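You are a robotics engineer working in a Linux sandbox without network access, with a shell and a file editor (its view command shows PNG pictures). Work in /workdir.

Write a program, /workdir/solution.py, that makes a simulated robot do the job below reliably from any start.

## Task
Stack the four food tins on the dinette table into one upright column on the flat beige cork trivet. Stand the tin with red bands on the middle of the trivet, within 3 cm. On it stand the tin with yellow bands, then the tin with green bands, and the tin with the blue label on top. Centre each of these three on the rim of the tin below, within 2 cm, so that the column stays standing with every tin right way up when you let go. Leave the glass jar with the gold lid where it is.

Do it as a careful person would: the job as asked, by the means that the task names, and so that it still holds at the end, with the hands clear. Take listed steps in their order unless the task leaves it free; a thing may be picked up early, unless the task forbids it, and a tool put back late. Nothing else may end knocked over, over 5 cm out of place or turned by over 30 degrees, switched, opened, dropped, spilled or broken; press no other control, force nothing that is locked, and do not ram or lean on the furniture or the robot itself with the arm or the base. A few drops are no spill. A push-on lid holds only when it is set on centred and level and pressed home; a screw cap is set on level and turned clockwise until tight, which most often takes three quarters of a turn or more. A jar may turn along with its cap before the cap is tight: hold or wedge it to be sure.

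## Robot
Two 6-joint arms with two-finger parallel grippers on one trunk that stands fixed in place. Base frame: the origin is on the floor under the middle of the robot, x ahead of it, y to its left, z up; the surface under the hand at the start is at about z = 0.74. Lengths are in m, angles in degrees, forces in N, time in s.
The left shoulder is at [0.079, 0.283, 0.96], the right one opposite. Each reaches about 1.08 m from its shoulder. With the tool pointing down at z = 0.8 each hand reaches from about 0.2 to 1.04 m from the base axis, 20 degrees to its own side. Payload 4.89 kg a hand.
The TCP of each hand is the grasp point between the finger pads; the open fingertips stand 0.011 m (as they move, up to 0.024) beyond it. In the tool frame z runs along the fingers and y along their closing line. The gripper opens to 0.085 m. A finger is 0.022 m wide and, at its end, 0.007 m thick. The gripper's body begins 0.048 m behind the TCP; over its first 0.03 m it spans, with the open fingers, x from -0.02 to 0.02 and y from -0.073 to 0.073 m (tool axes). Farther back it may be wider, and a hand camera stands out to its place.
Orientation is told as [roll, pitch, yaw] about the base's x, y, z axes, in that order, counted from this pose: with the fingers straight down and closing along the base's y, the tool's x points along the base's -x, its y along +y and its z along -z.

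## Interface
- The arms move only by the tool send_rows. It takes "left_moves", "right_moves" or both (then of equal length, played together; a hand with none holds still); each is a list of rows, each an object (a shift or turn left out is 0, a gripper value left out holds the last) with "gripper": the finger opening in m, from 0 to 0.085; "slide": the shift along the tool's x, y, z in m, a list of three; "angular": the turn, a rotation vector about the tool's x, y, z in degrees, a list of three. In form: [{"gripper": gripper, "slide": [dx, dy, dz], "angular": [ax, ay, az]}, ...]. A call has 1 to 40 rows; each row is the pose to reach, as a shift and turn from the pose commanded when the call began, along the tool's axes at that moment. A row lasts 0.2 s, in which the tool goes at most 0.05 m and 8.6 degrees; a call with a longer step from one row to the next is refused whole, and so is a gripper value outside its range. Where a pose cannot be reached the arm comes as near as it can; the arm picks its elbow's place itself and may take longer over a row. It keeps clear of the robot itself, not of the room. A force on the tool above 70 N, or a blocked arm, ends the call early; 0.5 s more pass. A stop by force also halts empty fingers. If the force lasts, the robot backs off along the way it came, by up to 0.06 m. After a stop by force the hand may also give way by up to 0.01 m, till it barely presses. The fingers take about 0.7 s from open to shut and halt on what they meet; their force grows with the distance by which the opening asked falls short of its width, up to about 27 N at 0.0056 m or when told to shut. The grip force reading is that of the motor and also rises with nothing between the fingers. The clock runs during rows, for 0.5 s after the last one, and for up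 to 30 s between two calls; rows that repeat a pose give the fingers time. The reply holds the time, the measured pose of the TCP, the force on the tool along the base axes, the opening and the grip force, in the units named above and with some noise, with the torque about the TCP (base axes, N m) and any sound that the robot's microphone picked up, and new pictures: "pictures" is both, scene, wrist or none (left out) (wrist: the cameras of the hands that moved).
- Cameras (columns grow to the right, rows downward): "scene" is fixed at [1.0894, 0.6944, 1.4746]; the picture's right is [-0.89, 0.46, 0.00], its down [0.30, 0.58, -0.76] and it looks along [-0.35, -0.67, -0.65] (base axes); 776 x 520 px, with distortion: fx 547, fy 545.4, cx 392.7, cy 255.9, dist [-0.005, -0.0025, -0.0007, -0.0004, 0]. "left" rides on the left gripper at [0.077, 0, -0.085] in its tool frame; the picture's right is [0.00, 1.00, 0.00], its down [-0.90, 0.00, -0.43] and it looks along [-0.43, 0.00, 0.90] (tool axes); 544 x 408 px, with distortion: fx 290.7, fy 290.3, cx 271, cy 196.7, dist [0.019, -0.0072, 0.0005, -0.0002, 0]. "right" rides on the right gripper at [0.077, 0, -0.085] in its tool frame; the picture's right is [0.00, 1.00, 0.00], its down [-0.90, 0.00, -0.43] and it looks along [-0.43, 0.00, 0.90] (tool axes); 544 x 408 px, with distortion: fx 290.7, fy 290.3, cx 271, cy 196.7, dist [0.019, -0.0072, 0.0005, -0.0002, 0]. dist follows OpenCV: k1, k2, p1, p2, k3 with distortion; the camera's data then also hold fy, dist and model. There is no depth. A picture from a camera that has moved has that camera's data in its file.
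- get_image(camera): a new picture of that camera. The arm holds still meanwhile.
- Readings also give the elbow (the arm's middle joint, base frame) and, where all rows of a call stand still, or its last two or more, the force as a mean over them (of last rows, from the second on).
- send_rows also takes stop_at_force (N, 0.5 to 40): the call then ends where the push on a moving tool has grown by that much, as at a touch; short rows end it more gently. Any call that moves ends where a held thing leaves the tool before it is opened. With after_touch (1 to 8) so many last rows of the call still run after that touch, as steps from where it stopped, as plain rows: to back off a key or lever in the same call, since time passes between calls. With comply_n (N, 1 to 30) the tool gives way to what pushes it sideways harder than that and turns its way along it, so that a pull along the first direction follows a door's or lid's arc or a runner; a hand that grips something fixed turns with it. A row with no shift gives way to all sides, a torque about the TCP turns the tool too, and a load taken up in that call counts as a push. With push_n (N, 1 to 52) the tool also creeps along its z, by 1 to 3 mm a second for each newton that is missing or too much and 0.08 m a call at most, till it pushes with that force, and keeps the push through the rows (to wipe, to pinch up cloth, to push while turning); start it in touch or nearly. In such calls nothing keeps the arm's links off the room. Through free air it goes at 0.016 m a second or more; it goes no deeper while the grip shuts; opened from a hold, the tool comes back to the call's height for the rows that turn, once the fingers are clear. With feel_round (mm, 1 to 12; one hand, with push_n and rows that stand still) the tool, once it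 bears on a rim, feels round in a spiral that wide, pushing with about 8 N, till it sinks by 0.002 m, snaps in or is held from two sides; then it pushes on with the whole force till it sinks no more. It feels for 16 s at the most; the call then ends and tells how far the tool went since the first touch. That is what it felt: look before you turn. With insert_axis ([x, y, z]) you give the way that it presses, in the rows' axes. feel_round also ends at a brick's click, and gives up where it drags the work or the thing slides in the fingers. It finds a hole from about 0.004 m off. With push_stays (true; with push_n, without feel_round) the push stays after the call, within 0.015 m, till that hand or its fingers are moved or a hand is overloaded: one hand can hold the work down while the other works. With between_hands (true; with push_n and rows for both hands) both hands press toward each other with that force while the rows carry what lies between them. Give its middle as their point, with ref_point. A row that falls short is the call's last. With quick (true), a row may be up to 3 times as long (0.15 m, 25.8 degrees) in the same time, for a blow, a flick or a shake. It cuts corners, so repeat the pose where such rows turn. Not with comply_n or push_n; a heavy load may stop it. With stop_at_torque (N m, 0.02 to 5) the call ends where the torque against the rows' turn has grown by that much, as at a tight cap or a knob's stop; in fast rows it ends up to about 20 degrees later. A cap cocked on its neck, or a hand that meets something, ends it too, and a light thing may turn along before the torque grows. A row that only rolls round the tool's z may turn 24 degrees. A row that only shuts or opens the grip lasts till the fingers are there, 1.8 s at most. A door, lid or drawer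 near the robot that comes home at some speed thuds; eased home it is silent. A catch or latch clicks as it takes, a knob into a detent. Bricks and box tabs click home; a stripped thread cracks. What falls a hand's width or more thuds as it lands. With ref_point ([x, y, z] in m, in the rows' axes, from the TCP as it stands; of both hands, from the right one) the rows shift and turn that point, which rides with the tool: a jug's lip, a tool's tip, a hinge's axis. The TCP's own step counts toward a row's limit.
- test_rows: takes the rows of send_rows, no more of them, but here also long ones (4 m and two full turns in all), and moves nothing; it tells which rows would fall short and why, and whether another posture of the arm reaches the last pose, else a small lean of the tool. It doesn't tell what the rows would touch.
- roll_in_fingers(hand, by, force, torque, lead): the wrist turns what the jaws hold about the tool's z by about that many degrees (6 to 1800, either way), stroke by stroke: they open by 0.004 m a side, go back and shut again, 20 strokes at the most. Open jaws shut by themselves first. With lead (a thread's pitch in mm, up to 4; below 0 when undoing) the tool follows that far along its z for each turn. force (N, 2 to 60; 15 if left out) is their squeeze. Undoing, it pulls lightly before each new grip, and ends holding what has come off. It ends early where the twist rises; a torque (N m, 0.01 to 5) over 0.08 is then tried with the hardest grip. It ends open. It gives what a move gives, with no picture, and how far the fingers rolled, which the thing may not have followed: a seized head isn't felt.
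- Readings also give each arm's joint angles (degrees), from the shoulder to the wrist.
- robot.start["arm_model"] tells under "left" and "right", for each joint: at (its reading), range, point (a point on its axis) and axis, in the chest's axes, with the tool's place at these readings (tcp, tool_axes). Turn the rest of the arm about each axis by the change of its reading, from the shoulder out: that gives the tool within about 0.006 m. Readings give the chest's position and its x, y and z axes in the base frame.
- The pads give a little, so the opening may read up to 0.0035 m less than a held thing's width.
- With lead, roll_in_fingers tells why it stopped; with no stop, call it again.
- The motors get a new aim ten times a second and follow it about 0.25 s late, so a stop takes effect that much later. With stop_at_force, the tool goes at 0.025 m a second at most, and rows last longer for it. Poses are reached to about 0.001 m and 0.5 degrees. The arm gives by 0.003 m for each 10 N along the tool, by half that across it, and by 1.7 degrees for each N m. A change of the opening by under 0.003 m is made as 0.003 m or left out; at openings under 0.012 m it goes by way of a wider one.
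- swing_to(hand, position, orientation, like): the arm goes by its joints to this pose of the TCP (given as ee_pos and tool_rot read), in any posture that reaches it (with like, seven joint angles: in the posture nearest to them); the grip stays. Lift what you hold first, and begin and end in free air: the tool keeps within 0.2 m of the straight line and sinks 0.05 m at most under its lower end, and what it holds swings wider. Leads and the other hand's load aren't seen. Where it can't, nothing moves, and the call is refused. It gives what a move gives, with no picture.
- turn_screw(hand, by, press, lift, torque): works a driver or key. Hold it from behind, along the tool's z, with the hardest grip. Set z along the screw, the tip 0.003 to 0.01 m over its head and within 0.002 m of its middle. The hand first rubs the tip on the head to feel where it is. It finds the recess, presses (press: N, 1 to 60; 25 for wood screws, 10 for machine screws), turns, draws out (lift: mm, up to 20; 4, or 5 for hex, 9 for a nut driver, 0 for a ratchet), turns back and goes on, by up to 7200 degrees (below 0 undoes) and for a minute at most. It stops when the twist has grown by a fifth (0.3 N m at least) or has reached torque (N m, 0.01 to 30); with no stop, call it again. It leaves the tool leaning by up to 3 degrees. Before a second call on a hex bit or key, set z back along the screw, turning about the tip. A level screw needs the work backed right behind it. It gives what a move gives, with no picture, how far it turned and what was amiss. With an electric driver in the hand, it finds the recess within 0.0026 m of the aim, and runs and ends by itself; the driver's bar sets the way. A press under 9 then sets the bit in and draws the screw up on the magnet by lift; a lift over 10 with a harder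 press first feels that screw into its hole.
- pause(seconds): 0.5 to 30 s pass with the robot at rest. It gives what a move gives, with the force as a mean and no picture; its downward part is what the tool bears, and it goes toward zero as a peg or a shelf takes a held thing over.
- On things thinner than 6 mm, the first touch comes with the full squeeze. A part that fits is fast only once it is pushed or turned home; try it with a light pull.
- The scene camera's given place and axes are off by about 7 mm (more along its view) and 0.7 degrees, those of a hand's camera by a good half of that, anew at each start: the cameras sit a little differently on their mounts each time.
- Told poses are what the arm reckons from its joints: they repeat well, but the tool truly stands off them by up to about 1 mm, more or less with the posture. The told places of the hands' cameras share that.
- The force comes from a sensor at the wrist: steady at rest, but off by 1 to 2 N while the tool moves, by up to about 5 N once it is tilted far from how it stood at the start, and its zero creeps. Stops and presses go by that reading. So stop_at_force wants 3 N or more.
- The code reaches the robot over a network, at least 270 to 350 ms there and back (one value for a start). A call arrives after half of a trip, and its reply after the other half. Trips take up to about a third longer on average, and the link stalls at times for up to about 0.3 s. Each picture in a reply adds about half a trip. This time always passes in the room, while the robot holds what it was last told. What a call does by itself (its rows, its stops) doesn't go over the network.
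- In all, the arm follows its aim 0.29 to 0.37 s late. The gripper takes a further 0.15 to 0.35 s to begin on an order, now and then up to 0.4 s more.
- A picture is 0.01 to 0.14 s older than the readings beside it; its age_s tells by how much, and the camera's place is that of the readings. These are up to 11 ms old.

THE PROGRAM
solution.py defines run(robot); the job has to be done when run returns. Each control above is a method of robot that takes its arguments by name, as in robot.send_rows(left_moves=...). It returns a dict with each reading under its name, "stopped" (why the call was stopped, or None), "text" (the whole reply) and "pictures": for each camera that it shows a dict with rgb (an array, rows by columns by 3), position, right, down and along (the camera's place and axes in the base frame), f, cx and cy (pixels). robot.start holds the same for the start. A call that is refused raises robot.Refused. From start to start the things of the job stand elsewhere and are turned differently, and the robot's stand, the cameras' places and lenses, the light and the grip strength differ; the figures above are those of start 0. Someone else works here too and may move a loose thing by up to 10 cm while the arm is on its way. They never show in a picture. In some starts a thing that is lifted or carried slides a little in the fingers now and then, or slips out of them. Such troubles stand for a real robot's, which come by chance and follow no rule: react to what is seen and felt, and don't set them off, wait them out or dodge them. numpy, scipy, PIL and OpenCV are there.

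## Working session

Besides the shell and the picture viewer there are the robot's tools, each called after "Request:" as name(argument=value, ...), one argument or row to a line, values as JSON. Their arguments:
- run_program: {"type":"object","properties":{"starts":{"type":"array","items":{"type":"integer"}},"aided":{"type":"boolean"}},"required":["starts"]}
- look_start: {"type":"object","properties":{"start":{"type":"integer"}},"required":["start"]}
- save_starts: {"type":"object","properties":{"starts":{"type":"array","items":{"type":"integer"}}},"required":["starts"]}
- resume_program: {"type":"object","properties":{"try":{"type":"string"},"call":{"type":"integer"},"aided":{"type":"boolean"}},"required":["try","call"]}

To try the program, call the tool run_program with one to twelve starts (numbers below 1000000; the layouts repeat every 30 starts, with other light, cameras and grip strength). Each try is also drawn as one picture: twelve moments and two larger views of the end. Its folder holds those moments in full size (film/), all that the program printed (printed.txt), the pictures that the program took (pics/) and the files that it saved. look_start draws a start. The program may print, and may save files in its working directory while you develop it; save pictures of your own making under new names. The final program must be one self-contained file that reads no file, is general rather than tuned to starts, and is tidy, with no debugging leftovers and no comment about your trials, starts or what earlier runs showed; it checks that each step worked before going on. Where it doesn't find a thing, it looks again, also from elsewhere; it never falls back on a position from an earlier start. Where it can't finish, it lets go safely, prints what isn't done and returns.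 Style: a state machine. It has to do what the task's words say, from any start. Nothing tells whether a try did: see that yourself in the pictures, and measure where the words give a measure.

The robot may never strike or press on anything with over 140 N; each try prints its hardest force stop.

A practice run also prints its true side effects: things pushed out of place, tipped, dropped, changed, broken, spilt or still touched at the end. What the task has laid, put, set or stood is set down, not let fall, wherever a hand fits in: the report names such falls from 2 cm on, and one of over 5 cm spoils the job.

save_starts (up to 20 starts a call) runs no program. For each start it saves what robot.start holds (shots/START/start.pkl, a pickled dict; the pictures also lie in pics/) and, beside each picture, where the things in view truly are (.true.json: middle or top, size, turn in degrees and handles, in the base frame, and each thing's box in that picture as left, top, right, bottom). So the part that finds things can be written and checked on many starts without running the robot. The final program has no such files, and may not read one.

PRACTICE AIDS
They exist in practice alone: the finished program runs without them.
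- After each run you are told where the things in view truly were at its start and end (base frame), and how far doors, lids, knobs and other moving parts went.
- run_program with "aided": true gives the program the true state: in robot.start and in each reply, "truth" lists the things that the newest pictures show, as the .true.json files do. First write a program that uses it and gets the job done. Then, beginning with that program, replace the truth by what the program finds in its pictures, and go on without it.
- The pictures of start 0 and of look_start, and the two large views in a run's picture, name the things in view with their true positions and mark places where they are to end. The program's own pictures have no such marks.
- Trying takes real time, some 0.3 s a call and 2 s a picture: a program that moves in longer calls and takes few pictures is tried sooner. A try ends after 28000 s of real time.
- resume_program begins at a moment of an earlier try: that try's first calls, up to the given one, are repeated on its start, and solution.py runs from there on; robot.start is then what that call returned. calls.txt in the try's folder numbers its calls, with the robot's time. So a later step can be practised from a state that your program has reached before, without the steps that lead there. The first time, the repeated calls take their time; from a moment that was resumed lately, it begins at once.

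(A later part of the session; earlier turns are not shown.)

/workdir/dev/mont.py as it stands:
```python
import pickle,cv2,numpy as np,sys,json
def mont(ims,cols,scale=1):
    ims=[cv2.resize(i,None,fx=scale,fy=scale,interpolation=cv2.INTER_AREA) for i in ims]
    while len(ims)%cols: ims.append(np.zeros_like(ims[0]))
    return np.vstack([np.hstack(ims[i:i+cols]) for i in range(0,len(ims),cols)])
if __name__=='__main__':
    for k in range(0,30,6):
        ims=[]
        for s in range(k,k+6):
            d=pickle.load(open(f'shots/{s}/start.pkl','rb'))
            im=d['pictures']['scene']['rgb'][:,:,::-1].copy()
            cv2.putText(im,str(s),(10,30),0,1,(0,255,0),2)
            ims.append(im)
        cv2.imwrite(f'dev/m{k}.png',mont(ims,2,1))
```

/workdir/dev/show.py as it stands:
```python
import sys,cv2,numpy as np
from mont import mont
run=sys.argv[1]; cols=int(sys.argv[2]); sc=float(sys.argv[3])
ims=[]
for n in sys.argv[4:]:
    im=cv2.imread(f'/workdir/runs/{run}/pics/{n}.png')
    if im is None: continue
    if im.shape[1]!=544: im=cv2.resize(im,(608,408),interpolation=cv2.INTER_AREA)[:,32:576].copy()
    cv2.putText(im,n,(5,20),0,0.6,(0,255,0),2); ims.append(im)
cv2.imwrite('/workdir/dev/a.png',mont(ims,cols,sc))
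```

```bash
cd /workdir/dev; python3 show.py 011_start69 3 .9 050_right 051_right 054_right 055_right 055_scene 049_scene 048_scene
```

```text
[ WARN:0@0.067] global loadsave.cpp:275 findDecoder imread_('/workdir/runs/011_start69/pics/049_scene.png'): can't open/read file: check file path/integrity
```

View /workdir/dev/a.png

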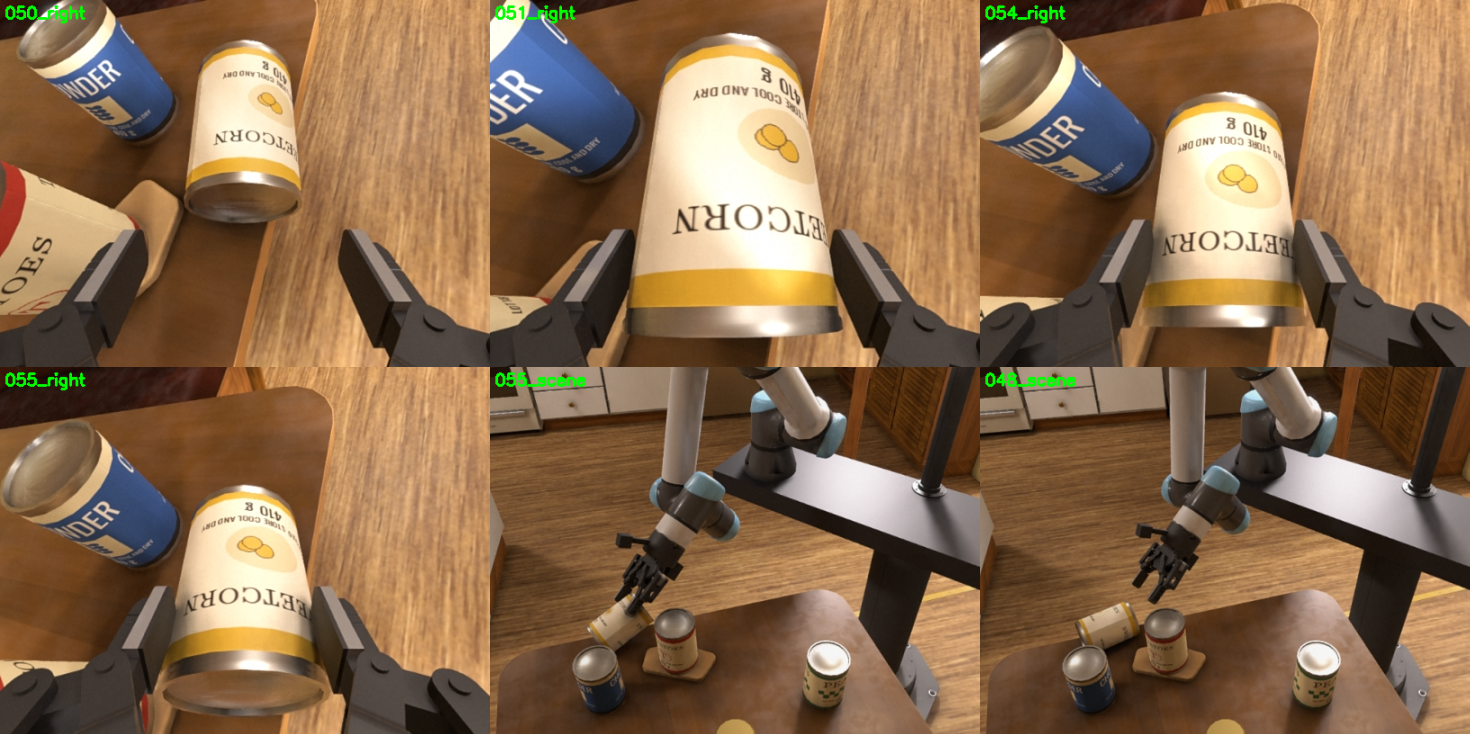

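Request:
run_program(
  starts=[63,79,81,82,83,84,85,86,87,88,89,90],
)

```text
start 63: the program ran to its end; ended at 198 s after 67 calls; force stops 0; side effects: none; picture: runs/012_start63/film.png
truly, at the start (base frame, m): tomatoes tin middle [0.524, 0.158, 0.795], turned -8.0 degrees; cork trivet middle [0.801, -0.022, 0.746], turned 12.0 degrees; sweetcorn tin middle [0.931, -0.091, 0.795], turned 81.0 degrees; pears tin middle [0.738, 0.38, 0.795], turned -80.0 degrees; chowder tin middle [1.033, 0.039, 0.795], turned -38.0 degrees; marmalade jar middle [0.904, 0.204, 0.79], turned -45.0 degrees
truly, at the end (base frame, m): tomatoes tin middle [0.799, -0.02, 0.807], turned -13.0 degrees; cork trivet middle [0.801, -0.023, 0.746], turned 12.0 degrees; sweetcorn tin middle [0.799, -0.02, 0.917], turned 89.0 degrees; pears tin middle [0.8, -0.02, 1.027], turned -106.0 degrees; chowder tin middle [0.8, -0.021, 1.137], turned -47.0 degrees
Done: the four tins stand in one column on the trivet. Off centre: red 1 mm, yellow 1 mm, green 1 mm, blue 1 mm.

start 79: the program ran to its end; ended at 242 s after 90 calls; force stops 0; side effects: none; picture: runs/012_start79/film.png
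truly, at the start (base frame, m): tomatoes tin middle [0.551, 0.03, 0.795], turned -18.0 degrees; cork trivet middle [0.636, -0.081, 0.746], turned 81.0 degrees; sweetcorn tin middle [0.762, -0.175, 0.795], turned 67.0 degrees; pears tin middle [0.775, 0.175, 0.795], turned 137.0 degrees; chowder tin middle [1.045, -0.033, 0.795], turned 85.0 degrees
truly, at the end (base frame, m): tomatoes tin middle [0.632, -0.082, 0.807], turned -21.0 degrees; cork trivet middle [0.636, -0.081, 0.746], turned 81.0 degrees; sweetcorn tin middle [0.632, -0.082, 0.917], turned 102.0 degrees; pears tin middle [0.631, -0.081, 1.027], turned 109.0 degrees; chowder tin middle [0.631, -0.08, 1.137], turned 94.0 degrees
lost 0.0 stopped in row 5 (right hand): the held thing left the tool; the commanded pose is now the measured one
Done: the four tins stand in one column on the trivet. Off centre: red 1 mm, yellow 1 mm, green 1 mm, blue 1 mm.

start 81: the program ran to its end; ended at 234 s after 77 calls; force stops 0; side effects: none; picture: runs/012_start81/film.png
truly, at the start (base frame, m): tomatoes tin middle [0.677, 0.133, 0.795], turned 102.0 degrees; cork trivet middle [0.765, -0.175, 0.746], turned -28.0 degrees; sweetcorn tin middle [0.87, -0.301, 0.795], turned 29.0 degrees; pears tin middle [0.87, 0.081, 0.795], turned -41.0 degrees; chowder tin middle [0.982, -0.005, 0.795], turned 67.0 degrees
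truly, at the end (base frame, m): tomatoes tin middle [0.762, -0.172, 0.807], turned 86.0 degrees; cork trivet middle [0.765, -0.175, 0.746], turned -28.0 degrees; sweetcorn tin middle [0.764, -0.172, 0.917], turned 49.0 degrees; pears tin middle [0.765, -0.172, 1.027], turned -89.0 degrees; chowder tin middle [0.765, -0.173, 1.137], turned 25.0 degrees
lost 0.0236 stopped in row 6 (right hand): the held thing left the tool; the commanded pose is now the measured one
Done: the four tins stand in one column on the trivet. Off centre: red 3 mm, yellow 1 mm, green 1 mm, blue 0 mm.

start 82: the program ran to its end; ended at 201 s after 68 calls; force stops 0; side effects: none; picture: runs/012_start82/film.png
truly, at the start (base frame, m): tomatoes tin middle [0.522, -0.03, 0.795], turned -35.0 degrees; cork trivet middle [0.633, -0.141, 0.746], turned -131.0 degrees; sweetcorn tin middle [0.832, -0.338, 0.795], turned 53.0 degrees; pears tin middle [0.682, 0.08, 0.795], turned -83.0 degrees; chowder tin middle [0.95, -0.107, 0.795], turned 31.0 degrees
truly, at the end (base frame, m): tomatoes tin middle [0.633, -0.14, 0.807], turned -39.0 degrees; cork trivet middle [0.633, -0.141, 0.746], turned -131.0 degrees; sweetcorn tin middle [0.633, -0.141, 0.917], turned 73.0 degrees; pears tin middle [0.635, -0.141, 1.027], turned -100.0 degrees; chowder tin middle [0.635, -0.14, 1.137], turned 18.0 degrees
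Done: the four tins stand in one column on the trivet. Off centre: red 2 mm, yellow 2 mm, green 1 mm, blue 1 mm.

start 83: the program ran to its end; ended at 199 s after 68 calls; force stops 0; side effects: none; picture: runs/012_start83/film.png
truly, at the start (base frame, m): tomatoes tin middle [0.373, -0.017, 0.795], turned 33.0 degrees; cork trivet middle [0.617, -0.15, 0.746], turned 51.0 degrees; sweetcorn tin middle [0.713, -0.226, 0.795], turned 65.0 degrees; pears tin middle [0.548, 0.033, 0.795], turned -93.0 degrees; chowder tin middle [0.805, -0.095, 0.795], turned 111.0 degrees; marmalade jar middle [0.752, 0.052, 0.79], turned -45.0 degrees
truly, at the end (base frame, m): tomatoes tin middle [0.614, -0.15, 0.807], turned 42.0 degrees; cork trivet middle [0.617, -0.15, 0.746], turned 51.0 degrees; sweetcorn tin middle [0.614, -0.15, 0.917], turned 65.0 degrees; pears tin middle [0.614, -0.15, 1.027], turned -110.0 degrees; chowder tin middle [0.614, -0.151, 1.137], turned 48.0 degrees
Done: the four tins stand in one column on the trivet. Off centre: red 3 mm, yellow 2 mm, green 0 mm, blue 1 mm.

start 84: the program ran to its end; ended at 201 s after 67 calls; force stops 0; side effects: none; picture: runs/012_start84/film.png
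truly, at the start (base frame, m): tomatoes tin middle [0.605, 0.144, 0.795], turned 147.0 degrees; cork trivet middle [0.673, -0.041, 0.746], turned 173.0 degrees; sweetcorn tin middle [0.971, -0.118, 0.795], turned -7.0 degrees; pears tin middle [0.843, 0.151, 0.795], turned 82.0 degrees; chowder tin middle [1.061, 0.142, 0.795], turned -50.0 degrees
truly, at the end (base frame, m): tomatoes tin middle [0.673, -0.042, 0.807], turned 136.0 degrees; cork trivet middle [0.674, -0.041, 0.746], turned 173.0 degrees; sweetcorn tin middle [0.673, -0.042, 0.917], turned 6.0 degrees; pears tin middle [0.672, -0.041, 1.027], turned 4.0 degrees; chowder tin middle [0.672, -0.041, 1.137], turned -91.0 degrees
Done: the four tins stand in one column on the trivet. Off centre: red 1 mm, yellow 1 mm, green 1 mm, blue 0 mm.

start 85: the program ran to its end; ended at 214 s after 75 calls; force stops 0; side effects: none; picture: runs/012_start85/film.png
truly, at the start (base frame, m): tomatoes tin middle [0.585, 0.006, 0.795], turned -11.0 degrees; cork trivet middle [0.854, -0.164, 0.746], turned -138.0 degrees; sweetcorn tin middle [0.715, -0.226, 0.795], turned 63.0 degrees; pears tin middle [0.769, 0.161, 0.795], turned -67.0 degrees; chowder tin middle [0.979, -0.214, 0.795], turned 28.0 degrees
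truly, at the end (base frame, m): tomatoes tin middle [0.855, -0.163, 0.807], turned -57.0 degrees; cork trivet middle [0.854, -0.164, 0.746], turned -138.0 degrees; sweetcorn tin middle [0.855, -0.164, 0.917], turned 59.0 degrees; pears tin middle [0.854, -0.164, 1.027], turned -59.0 degrees; chowder tin middle [0.855, -0.163, 1.137], turned -37.0 degrees
Done: the four tins stand in one column on the trivet. Off centre: red 0 mm, yellow 1 mm, green 1 mm, blue 1 mm.

start 86: the program ran to its end; ended at 189 s after 63 calls; force stops 0; side effects: none; picture: runs/012_start86/film.png
truly, at the start (base frame, m): tomatoes tin middle [0.541, 0.141, 0.795], turned -133.0 degrees; cork trivet middle [0.783, -0.024, 0.746], turned 15.0 degrees; sweetcorn tin middle [0.875, -0.199, 0.795], turned 80.0 degrees; pears tin middle [0.76, 0.291, 0.795], turned -124.0 degrees; chowder tin middle [0.977, 0.081, 0.795], turned 177.0 degrees; marmalade jar middle [0.869, 0.192, 0.79], turned -45.0 degrees
truly, at the end (base frame, m): tomatoes tin middle [0.781, -0.022, 0.807], turned -135.0 degrees; cork trivet middle [0.783, -0.024, 0.746], turned 15.0 degrees; sweetcorn tin middle [0.781, -0.023, 0.917], turned 94.0 degrees; pears tin middle [0.781, -0.022, 1.027], turned -145.0 degrees; chowder tin middle [0.782, -0.022, 1.137], turned 156.0 degrees
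Done: the four tins stand in one column on the trivet. Off centre: red 0 mm, yellow 1 mm, green 1 mm, blue 1 mm.

start 87: the program ran to its end; ended at 178 s after 65 calls; force stops 0; side effects: none; picture: runs/012_start87/film.png
truly, at the start (base frame, m): tomatoes tin middle [0.714, -0.014, 0.795], turned 149.0 degrees; cork trivet middle [0.612, 0.102, 0.746], turned 30.0 degrees; sweetcorn tin middle [0.894, -0.059, 0.795], turned 34.0 degrees; pears tin middle [0.796, 0.242, 0.795], turned 168.0 degrees; chowder tin middle [1.069, 0.098, 0.795], turned -21.0 degrees
truly, at the end (base frame, m): tomatoes tin middle [0.61, 0.103, 0.807], turned 151.0 degrees; cork trivet middle [0.613, 0.102, 0.746], turned 30.0 degrees; sweetcorn tin middle [0.609, 0.104, 0.917], turned 33.0 degrees; pears tin middle [0.608, 0.104, 1.027], turned 151.0 degrees; chowder tin middle [0.61, 0.103, 1.137], turned -44.0 degrees
Done: the four tins stand in one column on the trivet. Off centre: red 1 mm, yellow 2 mm, green 1 mm, blue 1 mm.

start 88: the program ran to its end; ended at 185 s after 61 calls; force stops 0; side effects: none; picture: runs/012_start88/film.png
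truly, at the start (base frame, m): tomatoes tin middle [0.668, -0.05, 0.795], turned 108.0 degrees; cork trivet middle [0.982, -0.08, 0.746], turned 168.0 degrees; sweetcorn tin middle [0.894, -0.216, 0.795], turned -105.0 degrees; pears tin middle [0.674, 0.118, 0.795], turned -147.0 degrees; chowder tin middle [0.906, 0.031, 0.795], turned -141.0 degrees
truly, at the end (base frame, m): tomatoes tin middle [0.985, -0.087, 0.807], turned 67.0 degrees; cork trivet middle [0.982, -0.08, 0.746], turned 168.0 degrees; sweetcorn tin middle [0.985, -0.087, 0.917], turned -99.0 degrees; pears tin middle [0.986, -0.088, 1.027], turned -169.0 degrees; chowder tin middle [0.988, -0.087, 1.137], turned -139.0 degrees
Done: the four tins stand in one column on the trivet. Off centre: red 11 mm, yellow 1 mm, green 1 mm, blue 0 mm.

start 89: the program ran to its end; ended at 192 s after 67 calls; force stops 0; side effects: none; picture: runs/012_start89/film.png
truly, at the start (base frame, m): tomatoes tin middle [0.581, 0.214, 0.795], turned -104.0 degrees; cork trivet middle [0.771, 0.18, 0.746], turned 54.0 degrees; sweetcorn tin middle [0.91, -0.033, 0.795], turned 38.0 degrees; pears tin middle [0.735, 0.318, 0.795], turned -146.0 degrees; chowder tin middle [0.954, 0.115, 0.795], turned -158.0 degrees
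truly, at the end (base frame, m): tomatoes tin middle [0.769, 0.181, 0.807], turned -118.0 degrees; cork trivet middle [0.771, 0.18, 0.746], turned 54.0 degrees; sweetcorn tin middle [0.77, 0.182, 0.917], turned 54.0 degrees; pears tin middle [0.77, 0.181, 1.027], turned -146.0 degrees; chowder tin middle [0.771, 0.182, 1.137], turned -158.0 degrees
Done: the four tins stand in one column on the trivet. Off centre: red 3 mm, yellow 2 mm, green 1 mm, blue 0 mm.

start 90: the program ran to its end; ended at 256 s after 79 calls; force stops 0; side effects: none; picture: runs/012_start90/film.png
truly, at the start (base frame, m): tomatoes tin middle [0.783, 0.132, 0.795], turned -146.0 degrees; cork trivet middle [0.879, 0.309, 0.746], turned 171.0 degrees; sweetcorn tin middle [1.0, -0.133, 0.795], turned -67.0 degrees; pears tin middle [0.701, 0.267, 0.795], turned 25.0 degrees; chowder tin middle [0.881, 0.071, 0.795], turned -112.0 degrees
truly, at the end (base frame, m): tomatoes tin middle [0.88, 0.306, 0.807], turned -156.0 degrees; cork trivet middle [0.879, 0.309, 0.746], turned 171.0 degrees; sweetcorn tin middle [0.88, 0.306, 0.917], turned -68.0 degrees; pears tin middle [0.879, 0.305, 1.027], turned 30.0 degrees; chowder tin middle [0.88, 0.306, 1.137], turned -97.0 degrees
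Done: the four tins stand in one column on the trivet. Off centre: red 1 mm, yellow 1 mm, green 1 mm, blue 0 mm.
```

```bash
cd /workdir; ls; ls dev; wc -l dev/*.py solution.py; cat dev/build.sh
```

```text
__pycache__
dev
pics
runs
shots
solution.py
start0
a.png
aided.py
b.png
build.sh
collect.py
common.py
crops.py
data.pkl
data.py
dbg.py
ends.py
ev.py
ev1.pkl
ev1.py
ev2.pkl
ev2.py
ev3.pkl
ev3.py
ev4.py
ev5.py
evabs.pkl
evabs.py
evheld.py
fit_pads.py
full.py
full_a.py
head.py
heldfit.py
jars.pkl
jars.py
job.py
job_v1.py
m0.png
m12.png
m18.png
m24.png
m6.png
mont.py
motion.py
motion_v1.py
o5.txt
plansim.py
ps2.py
ps_out.txt
replay.py
seed.py
show.py
stats.py
t1.py
t2.py
t3.py
t4.py
t5.py
t6.py
t7.py
t8.py
t9.py
unwrap.py
view.py
vis1.py
vis1_old.py
vis2.py
vis2_old.py
vis2_v1.py
    83 dev/aided.py
    80 dev/collect.py
    11 dev/common.py
    16 dev/crops.py
    39 dev/data.py
    40 dev/dbg.py
    24 dev/ends.py
    26 dev/ev.py
    30 dev/ev1.py
    47 dev/ev2.py
    34 dev/ev3.py
    28 dev/ev4.py
    26 dev/ev5.py
    27 dev/evabs.py
    22 dev/evheld.py
    52 dev/fit_pads.py
  1242 dev/full.py
  1210 dev/full_a.py
    93 dev/head.py
    30 dev/heldfit.py
    10 dev/jars.py
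   443 dev/job.py
   448 dev/job_v1.py
    14 dev/mont.py
   235 dev/motion.py
   228 dev/motion_v1.py
    68 dev/plansim.py
    10 dev/ps2.py
    31 dev/replay.py
    12 dev/seed.py
    10 dev/show.py
    28 dev/stats.py
    16 dev/t1.py
    31 dev/t2.py
     9 dev/t3.py
    36 dev/t4.py
    24 dev/t5.py
    28 dev/t6.py
    11 dev/t7.py
    21 dev/t8.py
    29 dev/t9.py
    19 dev/unwrap.py
    46 dev/view.py
   107 dev/vis1.py
    90 dev/vis1_old.py
   364 dev/vis2.py
   184 dev/vis2_old.py
   347 dev/vis2_v1.py
  1282 solution.py
  7341 total
cd /workdir/dev
cat head.py vis1.py vis2.py motion.py job.py > full.py
if [ "$1" = final ]; then grep -v '# DEBUG' full.py > ../solution.py; else cat full.py dbg.py > ../solution.py; fi
python3 -m py_compile ../solution.py; wc -l ../solution.py
```

```bash
cd /workdir/dev; cat head.py vis1.py
```

```text
import itertools
from dataclasses import dataclass, field

import cv2
import numpy as np
from scipy.spatial import ConvexHull
from scipy.spatial.transform import Rotation

TABLE_Z = 0.74
TIN_R, TIN_H = 0.037, 0.11
TRIVET_H, JAR_H = 0.012, 0.10
TRIVET_CORNERS = np.array([[-0.070, -0.025], [0.018, -0.042], [0.072, -0.015], [0.066, 0.033], [-0.052, 0.038]])
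ORDER = ("red", "yellow", "green", "blue")
NAMES = (*ORDER, "jar", "trivet")
OPEN = 0.085
CLOSE = 0.008  # the doubt about a thing's place after a look from near by
UP = np.array([0.0, 0.0, 1.0])


def unit(v):
    return v / (np.linalg.norm(v, axis=-1, keepdims=True) + 1e-12)


SPHERE = unit(np.array([way for way in itertools.product((-1.0, 0.0, 1.0), repeat=3) if any(way)]))


def level(angle):
    """Level unit vectors at these headings."""
    return np.stack([np.cos(angle), np.sin(angle), np.zeros_like(angle)], -1)


def heading_of(v):
    return np.arctan2(v[..., 1], v[..., 0])


def wrapped(angle):
    return (angle + np.pi) % (2 * np.pi) - np.pi


def apart(a, b):
    """Level distance between points."""
    return np.hypot(a[..., 0] - b[..., 0], a[..., 1] - b[..., 1])


def half_height(axis):
    """Height of a tin's middle over its lowest point."""
    rise = np.minimum(np.abs(axis[..., 2]), 1)
    return TIN_H / 2 * rise + 0.96 * TIN_R * np.sqrt(1 - rise ** 2)


@dataclass
class Thing:
    """A thing's middle, its axis (a tin's points to its lid) and how far off the middle may be."""
    name: str
    centre: np.ndarray
    axis: np.ndarray = field(default_factory=UP.copy)
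    doubt: float = 0.0

    @property
    def upright(self):
        return self.axis[2] > 0.98

    @property
    def on_end(self):
        return abs(self.axis[2]) > 0.98

    @property
    def top(self):
        return self.centre[2] + {"trivet": TRIVET_H / 2, "jar": JAR_H / 2}.get(self.name, half_height(self.axis))

    @property
    def bottom(self):
        return 2 * self.centre[2] - self.top

    def rests_on(self, other):
        return abs(self.bottom - other.top) < 0.005 and apart(self.centre, other.centre) < TIN_R

    def overlaps(self, other):
        return min(self.top, other.top) - max(self.bottom, other.bottom) > 0.02 and apart(self.centre, other.centre) < TIN_R

    def hull(self):
        """Points on the two rims of a tin or the jar."""
        across = unit(np.cross(self.axis, UP + [0.3, 0, 0]))
        rim = TIN_R * level(np.arange(12) * np.pi / 6)[:, :2] @ [across, np.cross(self.axis, across)]
        half = (JAR_H if self.name == "jar" else TIN_H) / 2 * self.axis
        return np.vstack([self.centre + rim + half, self.centre + rim - half])

    def cylinders(self):
        """Upright cylinders (x, y, bottom, top, radius) that hold the thing."""
        radius, shifts = (TIN_R, [0]) if self.on_end else (0.046 if self.name == "trivet" else 0.04, [-0.033, 0, 0.033])
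        return [(*(self.centre + shift * self.axis)[:2], self.bottom, self.top, radius + self.doubt / 2)
                for shift in shifts]


# ---------------------------------------------------------------- cameras

CAMERA_AT = np.array([0.077, 0.0, -0.085])
CAMERA_AXES = unit(np.array([[0, 1, 0], [-0.903, 0, -0.43], [-0.43, 0, 0.903]])).T
# How far off a camera's place (m) and aim (rad) may be.
HAND_CAMERA_ERROR, SCENE_CAMERA_ERROR = (0.002, 0.01), (0.008, 0.014)
# Edges of one open finger's pad, in the tool's axes: (from, to, weight, bounds its pale side).
PAD_EDGES = [((0.011, 0.0439, -0.0256), (0.011, 0.0439, 0.0067), 1.0, True),
             ((0.011, 0.0492, -0.0026), (0.011, 0.0492, -0.0256), 1.0, True),
             ((0.011, 0.0492, -0.0266), (0.011, 0.0439, -0.0266), 0.4, False),
             ((0.007, 0.0492, -0.0265), (0.007, 0.0439, -0.0265), 0.4, True),
             ((0.008, 0.0429, 0.0117), (0.008, 0.0482, 0.0117), 0.4, False),
             ((-0.0105, 0.0425, -0.0246), (-0.0105, 0.0425, 0.0057), 0.7, False)]


class View:
    """One picture with its camera. clutter holds the parts of the robot that may be in it."""

    def __init__(self, picture, position, axes, error=HAND_CAMERA_ERROR, clutter=()):
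        self.position, self.axes, self.error, self.clutter = np.asarray(position, float), axes, error, list(clutter)
        self.focal = np.array([picture["f"], picture.get("fy", picture["f"])], np.float32)
        self.middle = np.array([picture["cx"], picture["cy"]], np.float32)
        self.dist = [float(term) for term in picture.get("dist", np.zeros(4))[:4]]
        self.rgb = np.asarray(picture["rgb"], np.float32)
        self.layers = np.dstack([self.shade(0.7), self.rgb[..., 0]])
        self.veil([])

    def shade(self, blur):
        """The blurred picture in logarithms, so that a step between two colours is the same in any light."""
        return np.log(cv2.GaussianBlur(self.rgb, (0, 0), blur) + 8)

    def project(self, points):
        """Pixels and depths."""
        local = ((points - self.position) @ self.axes).astype(np.float32)
        depth = np.maximum(local[..., 2], 1e-4)
        x, y = (local[..., 0] / depth).clip(-3, 3), (local[..., 1] / depth).clip(-3, 3)
        k1, k2, p1, p2 = self.dist
        r2 = np.minimum(x * x + y * y, 2)
        gain = 1 + r2 * (k1 + k2 * r2)
        return np.stack([x * gain + 2 * p1 * x * y + p2 * (r2 + 2 * x * x),
                         y * gain + 2 * p2 * x * y + p1 * (r2 + 2 * y * y)], -1) * self.focal + self.middle, depth

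    def veil(self, solids):
        """Count what lies behind the robot or these convex solids (each a set of points) as hidden."""
        depths = np.full(self.rgb.shape[:2], 3, np.float32)
        for pixels, depth in sorted(map(self.project, self.clutter + solids), key=lambda solid: -solid[1].mean()):
            if depth.min() > 0.005:
                cv2.fillConvexPoly(depths, cv2.convexHull(pixels.round().astype(np.int32)), float(depth.mean()))
        depths[[0, -1]] = depths[:, [0, -1]] = 0
        self.layers[..., 3] = depths

    def probe(self, points):
        """The points' pixels and colours, and whether they are in sight."""
        pixels, depth = self.project(points)
        values = sample(self.layers, pixels)
        return pixels, values[..., :3], (values[..., 3] > depth) & (depth > 0.005)

    def distance(self, point):
        return np.linalg.norm(point - self.position)

    def doubt(self, point):
        """How far off a point of known height may be placed; the flatter the line of sight, the farther."""
        steepness = max((self.position[2] - point[2]) / self.distance(point), 0.15)
        return (self.error[0] + self.error[1] * self.distance(point)) * 0.75 / steepness


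def sample(image, pixels):
    flat = pixels.reshape(-1, 2)
    rows = np.resize(flat, (-(-len(flat) // 512), 512, 2))
    values = cv2.remap(image, rows, None, cv2.INTER_LINEAR, borderMode=cv2.BORDER_REPLICATE)
    return values.reshape(-1, image.shape[2])[:len(flat)].reshape(*pixels.shape[:-1], -1)


def climb(score, start, spans, stages, count=120):
    """The parameters round start with the best score(candidates, stage), narrowing down stage by stage."""
    random, best = np.random.default_rng(0), np.array(start, float)
    spread = np.diag(np.asarray(spans, float))
    for stage in stages:
        trials = best + np.vstack([np.zeros(len(best)), random.normal(size=(count, len(best))) @ spread])
        elite = trials[np.argsort(-score(trials, stage))[:count // 12]]
        best, away = elite[0], elite - elite[0]
        spread = np.linalg.cholesky(0.7 * away.T @ away / len(elite) + 0.06 * spread.T @ spread).T
    return best


def camera_mount(picture):
    """A hand camera's true place and axes on its tool, from where it shows the open fingers."""
    view = View(picture, CAMERA_AT, CAMERA_AXES)
    edges = [np.linspace(a, b, 9)[::side] * [1, side, 1] for side in (-1, 1) for a, b, _, _ in PAD_EDGES]
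    weights, pale = (np.tile([edge[k] for edge in PAD_EDGES], 2)[:, None] for k in (2, 3))

    def turns(trials):
        return Rotation.from_rotvec(np.outer(trials[:, 3], CAMERA_AXES[:, 2])).as_matrix()

    def score(trials, blur):
        seen = (np.array(edges) - CAMERA_AT - trials[:, None, None, :3]) @ turns(trials)[:, None] + CAMERA_AT
        pixels, shade = view.project(seen)[0], view.shade(blur)
        middle = (pixels[..., 1:, :] + pixels[..., :-1, :]) / 2
        across = unit(np.diff(pixels, axis=-2))[..., ::-1] * np.float32([blur, -blur])
        step = sample(shade, middle - across) - sample(shade, middle + across)
        step = np.where(pale, step.mean(-1), np.linalg.norm(step, axis=-1) / 1.7)
        return (np.tanh(step / 0.4) * weights).mean((1, 2))

    coarse = np.array(list(itertools.product(*[np.linspace(-0.011, 0.011, 19)] * 3, [0])))
    best = climb(score, coarse[score(coarse, 2).argmax()], [0.001, 0.001, 0.001, 0.007], [2, 1, 1, 1, 1, 1])
    return CAMERA_AT + best[:3], turns(best[None])[0] @ CAMERA_AXES
```

```bash
cd /workdir/dev; cat vis2.py
```

```text
# ---------------------------------------------------------------- finding things
# A thing is known by its marks: (inner points, outer points, kind, weight). A kind from
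# STEPS is a change of colour from the outer to the inner point, one from HUES is the inner
# point's own colour. Colours are logarithms of (red / green, green / blue).

STEPS = {"red": (0.36, 0.05), "yellow": (0.11, 0.34), "green": (-0.12, 0.115), "blue": (-0.2, -0.26),
         "gold": (-0.08, 0.14), "orange": (0.24, 0.18)}
HUES = {"blue label": (-0.18, -0.16, 0.48), "pale label": (0.12, 0.24, 0.4), "cork": (0.17, 0.37, 0.25),
        "marmalade": (0.57, 0.88, 0.4), "lid": (0.27, 0.7, 0.3)}
LABEL_R = 0.0357
TOP_BAND, LOW_BAND = (0.094, 0.1026), (0.0055, 0.0118)


class Can:
    """Points on cylinders with these middles and axes, by their angle from the side that faces the eye."""

    def __init__(self, centre, axis, eye, height):
        self.foot, self.axis = (centre - height / 2 * axis)[:, None], axis[:, None]
        self.rise = ((eye - centre) * axis).sum(-1)[:, None]
        aside = eye - centre - self.rise * axis
        self.front = unit(aside)[:, None]
        self.flank = np.cross(self.axis, self.front)
        self.limb = np.arccos(np.minimum(TIN_R / (np.linalg.norm(aside, axis=-1) + 1e-9), 1))[:, None]

    def at(self, radius, angle, height):
        x, y, z = (np.asarray(v)[..., None] for v in (radius * np.cos(angle), radius * np.sin(angle), height))
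        return self.foot + x * self.front + y * self.flank + z * self.axis

    def far_rim(self, side, share):
        return np.pi + side * (np.pi - self.limb) * (0.5 + 0.45 * share)


def tin_marks(name, centre, axis, eye, reach, share):
    can = Can(centre, axis, eye, TIN_H)
    front, thin = 0.85 * can.limb * share, min(reach, 0.003)

    def ring(height, step, kind, weight, radius=LABEL_R):
        return can.at(radius, front, height + step), can.at(radius, front, height - step), kind, weight

    def flank(side, kind, weight):
        angle, height = side * can.limb, 0.053 + 0.037 * share
        return can.at(LABEL_R - reach, angle, height), can.at(LABEL_R + reach, angle, height), kind, weight

    if name == "blue":
        yield from (ring(TOP_BAND[0], -reach, name, 1.0), ring(TOP_BAND[0], reach, "bright", 0.4),
                    ring(TOP_BAND[1], -reach, "edge", 0.2), ring(LOW_BAND[1], reach, name, 0.7),
                    ring(LOW_BAND[1], thin, "bright", 0.2), flank(-1, name, 0.6), flank(1, name, 0.6))
    else:
        yield from (ring(TOP_BAND[0], reach, name, 1.0), ring(TOP_BAND[0], -reach, "bright", 0.3),
                    ring(TOP_BAND[1], -reach, name, 0.8), ring(LOW_BAND[1], -thin, name, 0.6),
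                    ring(LOW_BAND[1], thin, "bright", 0.3), ring(LOW_BAND[0], thin, name, 0.25))
    if name == "green":
        yield can.at(LABEL_R, front, 0.048), can.at(LABEL_R, front, 0.087), name, 0.5
    for height in (0.02, 0.056, 0.086):
        yield ring(height, 0.003, "blue label" if name == "blue" else "pale label", 0.5)
    yield from (flank(-1, "edge", 0.5), flank(1, "edge", 0.5),
                ring(TIN_H, -reach, "edge", 0.3, TIN_R), ring(0, reach, "edge", 0.2, TIN_R))
    end, open_to_view = TIN_H * (can.rise > 0), np.abs(can.rise) > TIN_H / 2
    for angle in (can.far_rim(-1, share), can.far_rim(1, share)):
        yield can.at(TIN_R - reach, angle, end), can.at(TIN_R + reach, angle, end), "edge", 0.6 * open_to_view


def jar_marks(name, centre, axis, eye, reach, share):
    can = Can(centre, axis, eye, JAR_H)
    front, lid, body = 0.8 * can.limb * share, 0.032, 0.034
    shoulder, top = can.at(body, front, 0.076), can.at(0.018, np.pi + 2 * share + 0 * front, JAR_H)
    yield from ((shoulder, top, "marmalade", 1.2), (shoulder, top, "orange", 0.8), (top, shoulder, "lid", 0.8))
    yield can.at(body, front, 0.067 + reach), can.at(body, front, 0.067 - reach), "edge", 0.5
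    yield can.at(lid, front, 0.087 + reach), can.at(lid, front, 0.087 - reach), "gold", 0.3
    for side in (-1, 1):
        inner, outer = (can.at(lid + step, can.far_rim(side, share), JAR_H) for step in (-reach, reach))
        yield from ((inner, outer, "gold", 0.4), (inner, outer, "edge", 0.3))
        inner, outer = (can.at(body + step, side * can.limb, 0.042 + 0.03 * share) for step in (-reach, reach))
        yield inner, outer, "edge", 0.5


def trivet_marks(name, centre, axis, eye, reach, share):
    plane, middle = np.stack([axis, np.cross(UP, axis)], 1), (centre + TRIVET_H / 2 * UP)[:, None]
    for a, b in zip(TRIVET_CORNERS, np.roll(TRIVET_CORNERS, -1, 0)):
        edge = middle + ((a + b) / 2 + np.outer(0.4 * share, b - a)) @ plane
        out = (unit(b - a)[::-1] * [1, -1] @ plane)[:, None]
        inner, outer, within = edge - reach * out, edge + reach * out, edge - 0.012 * out
        yield from ((inner, outer, "bright", 0.6), (inner, outer, "edge", 0.4), (within, outer, "cork", 0.3),
                    (within, edge + 0.012 * out, "bright", 0.3), (within, (edge + 3 * middle) / 4, "even", 0.3))


def marks(view, name, centre, axis, reach, count):
    model = {"trivet": trivet_marks, "jar": jar_marks}.get(name, tin_marks)
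    return model(name, centre, axis, view.position, reach, np.linspace(-1, 1, count) * (count > 1))


def evidence(view, inner, outer, kind):
    """How well each pair of points shows its mark (-1 to 1), and how well the picture can tell (0 to 1)."""
    (near, colour, seen), (far, other, also_seen) = view.probe(inner), view.probe(outer)
    step = colour if kind in HUES else colour - other
    warm, sunny = step[..., 0] - step[..., 1], step[..., 1] - step[..., 2]
    if kind in HUES:
        u, v, width = HUES[kind]
        strength = 2 - 2 * np.hypot(warm - u, sunny - v) / width
    elif kind in STEPS:
        u, v = STEPS[kind]
        strength = np.maximum((warm * u + sunny * v - 0.7 * np.abs(warm * v - sunny * u)) / (u * u + v * v), -0.25)
    elif kind == "bright":
        strength = step.mean(-1) / 0.4
    else:
        strength = np.linalg.norm(step, axis=-1) / 0.5
        strength = strength if kind == "edge" else 1.5 - 4 * strength
    return np.tanh(strength), seen * also_seen * np.minimum(np.linalg.norm(near - far, axis=-1) / 2, 1)


def likeness(view, name, centre, axis, reach, count=9):
    """For each candidate: how well it fits the picture (up to 1), and the share of it that can be told."""
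    sums = np.zeros((3, 3, len(centre)))
    for inner, outer, kind, weight in marks(view, name, centre, axis, reach, count):
        shown, told = evidence(view, inner, outer, kind)
        group = 0 if kind == "edge" else 1 if kind in HUES or kind == "even" else 2
        sums[group] += [(weight * part).mean(-1) for part in (told * shown, told, np.ones_like(told))]
    if name != "trivet":  # seen end on, a tin shows no label to know it by
        sums[:, :2] *= np.clip((np.linalg.norm(np.cross(view.position - centre, axis), axis=1) - TIN_R) / 0.02, 0, 1)
    outline, hues, steps = sums[:, 0] / (0.85 * sums[:, 1] + 0.15 * sums[:, 2])
    score = (0.4 * outline + 0.6 * steps) * (0.6 + 0.4 * np.minimum(hues / 0.5, 1).clip(-1.5))
    return score, sums[:, 1].sum(0) / sums[:, 2].sum(0)


@dataclass
class Sighting:
    thing: Thing
    score: float
    lead: float   # of the score over that of any other tin in the same place
    told: float
    view: View

    @property
    def pixel(self):
        return self.view.distance(self.thing.centre) / self.view.focal[0]

    @property
    def least(self):
        """The least score that counts as having seen the thing."""
        return {"trivet": 0.6, "jar": 0.33}.get(self.thing.name, 0.37)

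    @property
    def margin(self):
        return max(self.score - self.least, -0.2)

    @property
    def trace(self):
        """Below 0 if there is no trace of the thing, or another tin is in its place."""
        return self.score - 0.62 * self.least + 2 * min(self.lead + 0.1, 0)

    @property
    def weight(self):
        return self.told * min(np.sqrt(0.001 / self.pixel), 1.5)


def fit(view, thing, shifts, turns=()):
    """Fit a thing to a picture, letting it shift by about these vectors and turn by about these."""
    shifts, turns = np.reshape(shifts, (-1, 3)), np.reshape(turns, (-1, 3))
    pixel, free = view.distance(thing.centre) / view.focal[0], len(shifts) + len(turns)

    def place(trials):
        turn = Rotation.from_rotvec(trials[:, len(shifts):] @ turns)
        return thing.centre + trials[:, :len(shifts)] @ shifts, turn.apply(thing.axis)

    def score(trials, reach):
        return likeness(view, thing.name, *place(trials), reach)[0] - 0.003 * (trials ** 2).sum(1)

    stages = np.geomspace(0.004, np.clip(1.3 * pixel, 0.001, 0.004), 2 + free)
    centre, axis = place(climb(score, np.zeros(free), np.ones(free), stages, 60 * free)[None])
    reach = np.clip(2 * pixel, 0.0017, 0.004)
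    (own,), (told,) = likeness(view, thing.name, centre, axis, reach)
    rivals = [likeness(view, rival, centre, axis, reach)[0][0] for rival in ORDER if rival != thing.name in ORDER]
    doubt = view.doubt(centre[0]) / np.sqrt(max(told, 0.05))
    return Sighting(Thing(thing.name, centre[0], axis[0], doubt), own, own - max(rivals, default=0), told, view)


def sweep(view, name, spots, axes, count):
    """The best few candidates, well apart, among all these spots with all these axes."""
    spots = spots[view.probe(spots[:, None] + 0.05 * SPHERE[::5])[2].any(1)] if len(spots) else spots
    if not len(spots):
        return []
    centre, axis = np.repeat(spots, len(axes), 0), np.tile(axes, (len(spots), 1))
    shown, told = evidence(view, *next(marks(view, name, centre, axis, 0.004, 1))[:3])
    keep = np.argsort(-(told * shown + 0.2 * (1 - told))[:, 0])[:3000 + len(centre) // 40]
    for columns, quota in ((2, 1500), (5, 300)):
        keep = keep[np.argsort(-likeness(view, name, centre[keep], axis[keep], 0.004, columns)[0])[:quota]]
    found = []
    while len(keep) and len(found) < count:
        found.append(Thing(name, centre[keep[0]], axis[keep[0]]))
        keep = keep[apart(centre[keep], centre[keep[0]]) > 0.025]
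    return found


def grid(middle, half, step):
    """Level points round a middle."""
    x, y = np.meshgrid(*[np.arange(-half, half + step / 2, step)] * 2)
    return middle + np.stack([x.ravel(), y.ravel(), np.zeros(x.size)], 1)


def sight(view, thing):
    """What a picture shows of a thing at or near its supposed place; None if that is out of sight."""
    if likeness(view, thing.name, thing.centre[None], thing.axis[None], 0.004)[1][0] < 0.3:
        return None
    span = np.clip(0.6 * np.hypot(thing.doubt, view.doubt(thing.centre)), 0.003, 0.008)
    shifts, turns = span * np.eye(3)[:2], [] if thing.on_end else [0.08 * UP]
    here = fit(view, thing, shifts, turns)
    if here.margin < 0.25:
        axes = Rotation.from_rotvec(np.outer([0] if thing.on_end else [-0.3, 0, 0.3], UP)).apply(thing.axis)
        for other in sweep(view, thing.name, grid(thing.centre, 0.036, 0.004), axes, 1):
            there = fit(view, other, 0.003 * np.eye(3)[:2], turns)
            here = there if there.score > here.score + 0.06 and there.told > 0.3 else here
    return here


def sight_held(view, tin, tcp, axes):
    """What a hand's camera shows of the tin between its fingers, which may have slid or swung."""
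    shifts, turns = [0.007 * axes[:, 0], 0.001 * axes[:, 1], 0.007 * axes[:, 2]], [0.1 * axes[:, 1]]
    found = fit(view, tin, shifts, turns)
    along, swing, across = np.reshape(np.meshgrid(
        np.linspace(-0.07, 0.07, 36), np.radians(np.arange(-60, 61, 6)), np.linspace(-0.02, 0.02, 9), indexing="ij"), (3, -1, 1))
    axis = Rotation.from_rotvec(swing * axes[:, 1]).apply(tin.axis)
    centre = tcp + along * axis + across * np.cross(axis, axes[:, 1])
    palm = tcp - 0.055 * axes[:, 2] - centre
    clear = (np.abs((palm * axis).sum(1)) > TIN_H / 2) | (np.linalg.norm(np.cross(palm, axis), axis=1) > TIN_R)
    scores = np.prod(likeness(view, tin.name, centre, axis, 0.004, 3), 0) * clear
    bests = [part[scores[part].argmax()] for part in np.array_split(np.arange(len(scores)), 9)]
    others = [fit(view, Thing(tin.name, centre[best], axis[best]), shifts, turns)
              for best in sorted(bests, key=lambda best: -scores[best])[:4]]
    other = max(others, key=lambda seen: seen.score)
    return other if other.score > found.score + 0.04 else found


def band_vote(view, tin, sign):
    """Whether the band at one end of a tin is the top one (1) or the bottom one (-1); near 0 if unclear."""
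    can, step = Can(tin.centre[None], sign * tin.axis[None], view.position, TIN_H), 0.00025
    angles = 0.65 * can.limb[0, 0] * np.linspace(-1, 1, 15)
    pixels, colours, seen = view.probe(can.at(LABEL_R, angles[:, None], 0.088 + step * np.arange(112)))
    pixels, colours = pixels[seen[:, :80].all(1)], colours[seen[:, :80].all(1)]
    if len(colours) < 5:
        return 0.0
    tint = -np.diff(colours[:, :64]) @ STEPS[tin.name] * (-1 if tin.name == "blue" else 1)
    peak = 20 + tint[:, 20:].argmax(1)[:, None]
    half = (tint[:, 20:].max(1) + tint[:, :36].min(1))[:, None] / 2
    border = (np.arange(64) * (np.arange(64) < peak) * (tint < half)).max(1)
    wide, narrow = np.diff(TOP_BAND)[0], np.diff(LOW_BAND)[0]
    label, band, between, metal = (colours[np.arange(len(colours)), border + round(offset / step)]
                                   for offset in (-0.0015, narrow / 2, (wide + narrow) / 2 - 0.0003, wide + 0.002))
    if tin.name == "blue":
        votes = np.tanh((band - label).mean(-1) / 0.2)
    else:
        shadowless = np.eye(3) - (0.15 if tin.name == "yellow" else 0.28)
        to_band, to_metal = (np.linalg.norm((between - other) @ shadowless, axis=-1) for other in (band, metal))
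        votes = np.clip(1 - 2.5 * to_band / (to_band + to_metal + 1e-9), -1, 1)
    grain = step / np.median(np.linalg.norm(np.diff(pixels, axis=1), axis=-1))
    return np.median(votes) * np.clip(2.2 - grain / 0.0005, 0, 1)


class Table:
    """What is known of the things on the table."""

    def __init__(self):
        self.things = {}
        self.fresh = {}        # how well the newest pictures placed each thing
        self.tumbled = {}      # for tins that have fallen, how much speaks for their axis pointing to the top
        self.visited = []      # places where things have stood, which therefore are table

    def others(self, name):
        return [thing for thing in self.things.values() if thing.name != name]

    def missing(self):
        return [name for name in NAMES if name not in self.things]

    def beyond(self, points):
        """How far points lie outside the part of the table that is known."""
        walls = ConvexHull(np.array(self.visited)[:, :2], qhull_options="QJ").equations
        return (points[..., :2] @ walls[:, :2].T + walls[:, 2]).max(-1)

    def resting_places(self, name, step):
        """Points on which a thing could rest: on the table, and for a tin also on other things."""
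        places = grid(np.array([0.75, 0, TABLE_Z]), 0.6, step)
        places = places[(places[:, 0] > 0.27) & (places[:, 0] < 1.25)]
        for other in self.others(name) if name in ORDER else []:
            if other.name == "trivet":
                corners = (TRIVET_CORNERS @ [other.axis, np.cross(UP, other.axis)] + other.centre)[:, :2]
                walls = ConvexHull(corners).equations
                places[(places[:, :2] @ walls[:, :2].T + walls[:, 2]).max(1) < 0, 2] = other.top
            elif other.on_end:
                places = np.vstack([places, grid(np.r_[other.centre[:2], other.top], 0.032, step)])
        return places

    def candidates(self, view, name, fallen):
        """The likeliest places of a thing in one picture, standing or else fallen."""
        ring = level(np.radians(np.arange(0.0, 360, 12)))
        if name == "trivet":
            postures = [] if fallen else [(ring, TRIVET_H / 2, 0.008)]
        elif name == "jar":
            postures = [] if fallen else [(UP[None], JAR_H / 2, 0.004)]
        else:
            postures = [(ring, half_height(ring[0]), 0.007), (-UP[None], TIN_H / 2, 0.004)] if fallen else [
                (UP[None], TIN_H / 2, 0.004)]
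        return [thing for axes, half, step in postures
                for thing in sweep(view, name, self.resting_places(name, step) + half * UP, axes, 2)]

    @staticmethod
    def weigh(thing, views, trust=0.0):
        """How much all pictures together speak for a thing being here, and what each shows."""
        sightings = [seen for seen in (sight(view, thing) for view in views) if seen]
        lead = trust + sum(seen.weight * seen.lead for seen in sightings)
        return sum(seen.weight * seen.margin for seen in sightings) + 3 * min(lead, 0), sightings

    def search(self, name, views, fallen):
        found = [fit(view, thing, 0.004 * np.eye(3)[:2], [] if thing.on_end else [0.1 * UP])
                 for view in views for thing in self.candidates(view, name, fallen)]
        found.sort(key=lambda seen: -seen.weight * (seen.margin + min(seen.lead, 0) + 0.05))
        found = [seen for seen in found if not any(seen.thing.overlaps(other) for other in self.others(name))]
        return [self.weigh(seen.thing, views) for seen in found[:4] if seen.margin > 0]

    def observe(self, views, names=NAMES):
        """Check these things against new pictures, the known ones first and from the top down."""
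        for name in sorted(names, key=lambda name: -self.things[name].top if name in self.things else 0):
            self.locate(name, views)
        if not self.visited and not self.missing():
            self.visited = [thing.centre for thing in self.things.values()]

    def locate(self, name, views):
        """Check a thing against new pictures: keep it, follow it to a new place, or lose it."""
        for view in views:
            view.veil([other.hull() for other in self.others(name) if other.name != "trivet"])
        known, self.fresh[name] = self.things.get(name), np.inf
        support, sightings = self.weigh(known, views, 0.1) if known else (0, [])
        if known and not sightings:
            return
        if support < 0.1 and not (known and any(other.rests_on(known) for other in self.others(name))):
            options = self.search(name, views, False)
            if name in self.tumbled or max([support] + [option[0] for option in options]) < 0.15:
                options += self.search(name, views, True)
            best = max(options, key=lambda option: option[0], default=(0, []))
            if best[0] > max(support, 0) + 0.06:
                known, (support, sightings) = None, best
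            elif not known or sum(seen.weight * seen.trace for seen in sightings) < -0.05:
                self.things.pop(name, None)
                return
        clear = [seen for seen in sightings if seen.margin > 0]
        if clear:
            new = min(clear, key=lambda seen: seen.thing.doubt).thing
            self.fresh[name] = new.doubt
            if not known or new.doubt < max(known.doubt, 0.0045) or apart(new.centre, known.centre) > 2 * new.doubt:
                self.things[name] = new
            if name in ORDER and not known and (name in self.tumbled or not new.upright):
                self.tumbled[name] = 0.2 * new.upright
            nearest = min(clear, key=lambda seen: seen.pixel)
            self.examine(nearest.view, nearest.thing)

    def examine(self, view, seen, weight=1):
        """Tell by its bands which end of a fallen tin is the top; returns whether it was as supposed."""
        if seen.name not in self.tumbled:
            return True
        belief = self.tumbled[seen.name] + weight * (band_vote(view, seen, 1) - band_vote(view, seen, -1))
        self.tumbled[seen.name] = min(abs(belief), 2)
        if belief < 0:
            self.things[seen.name].axis = -self.things[seen.name].axis
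        return belief >= 0
```

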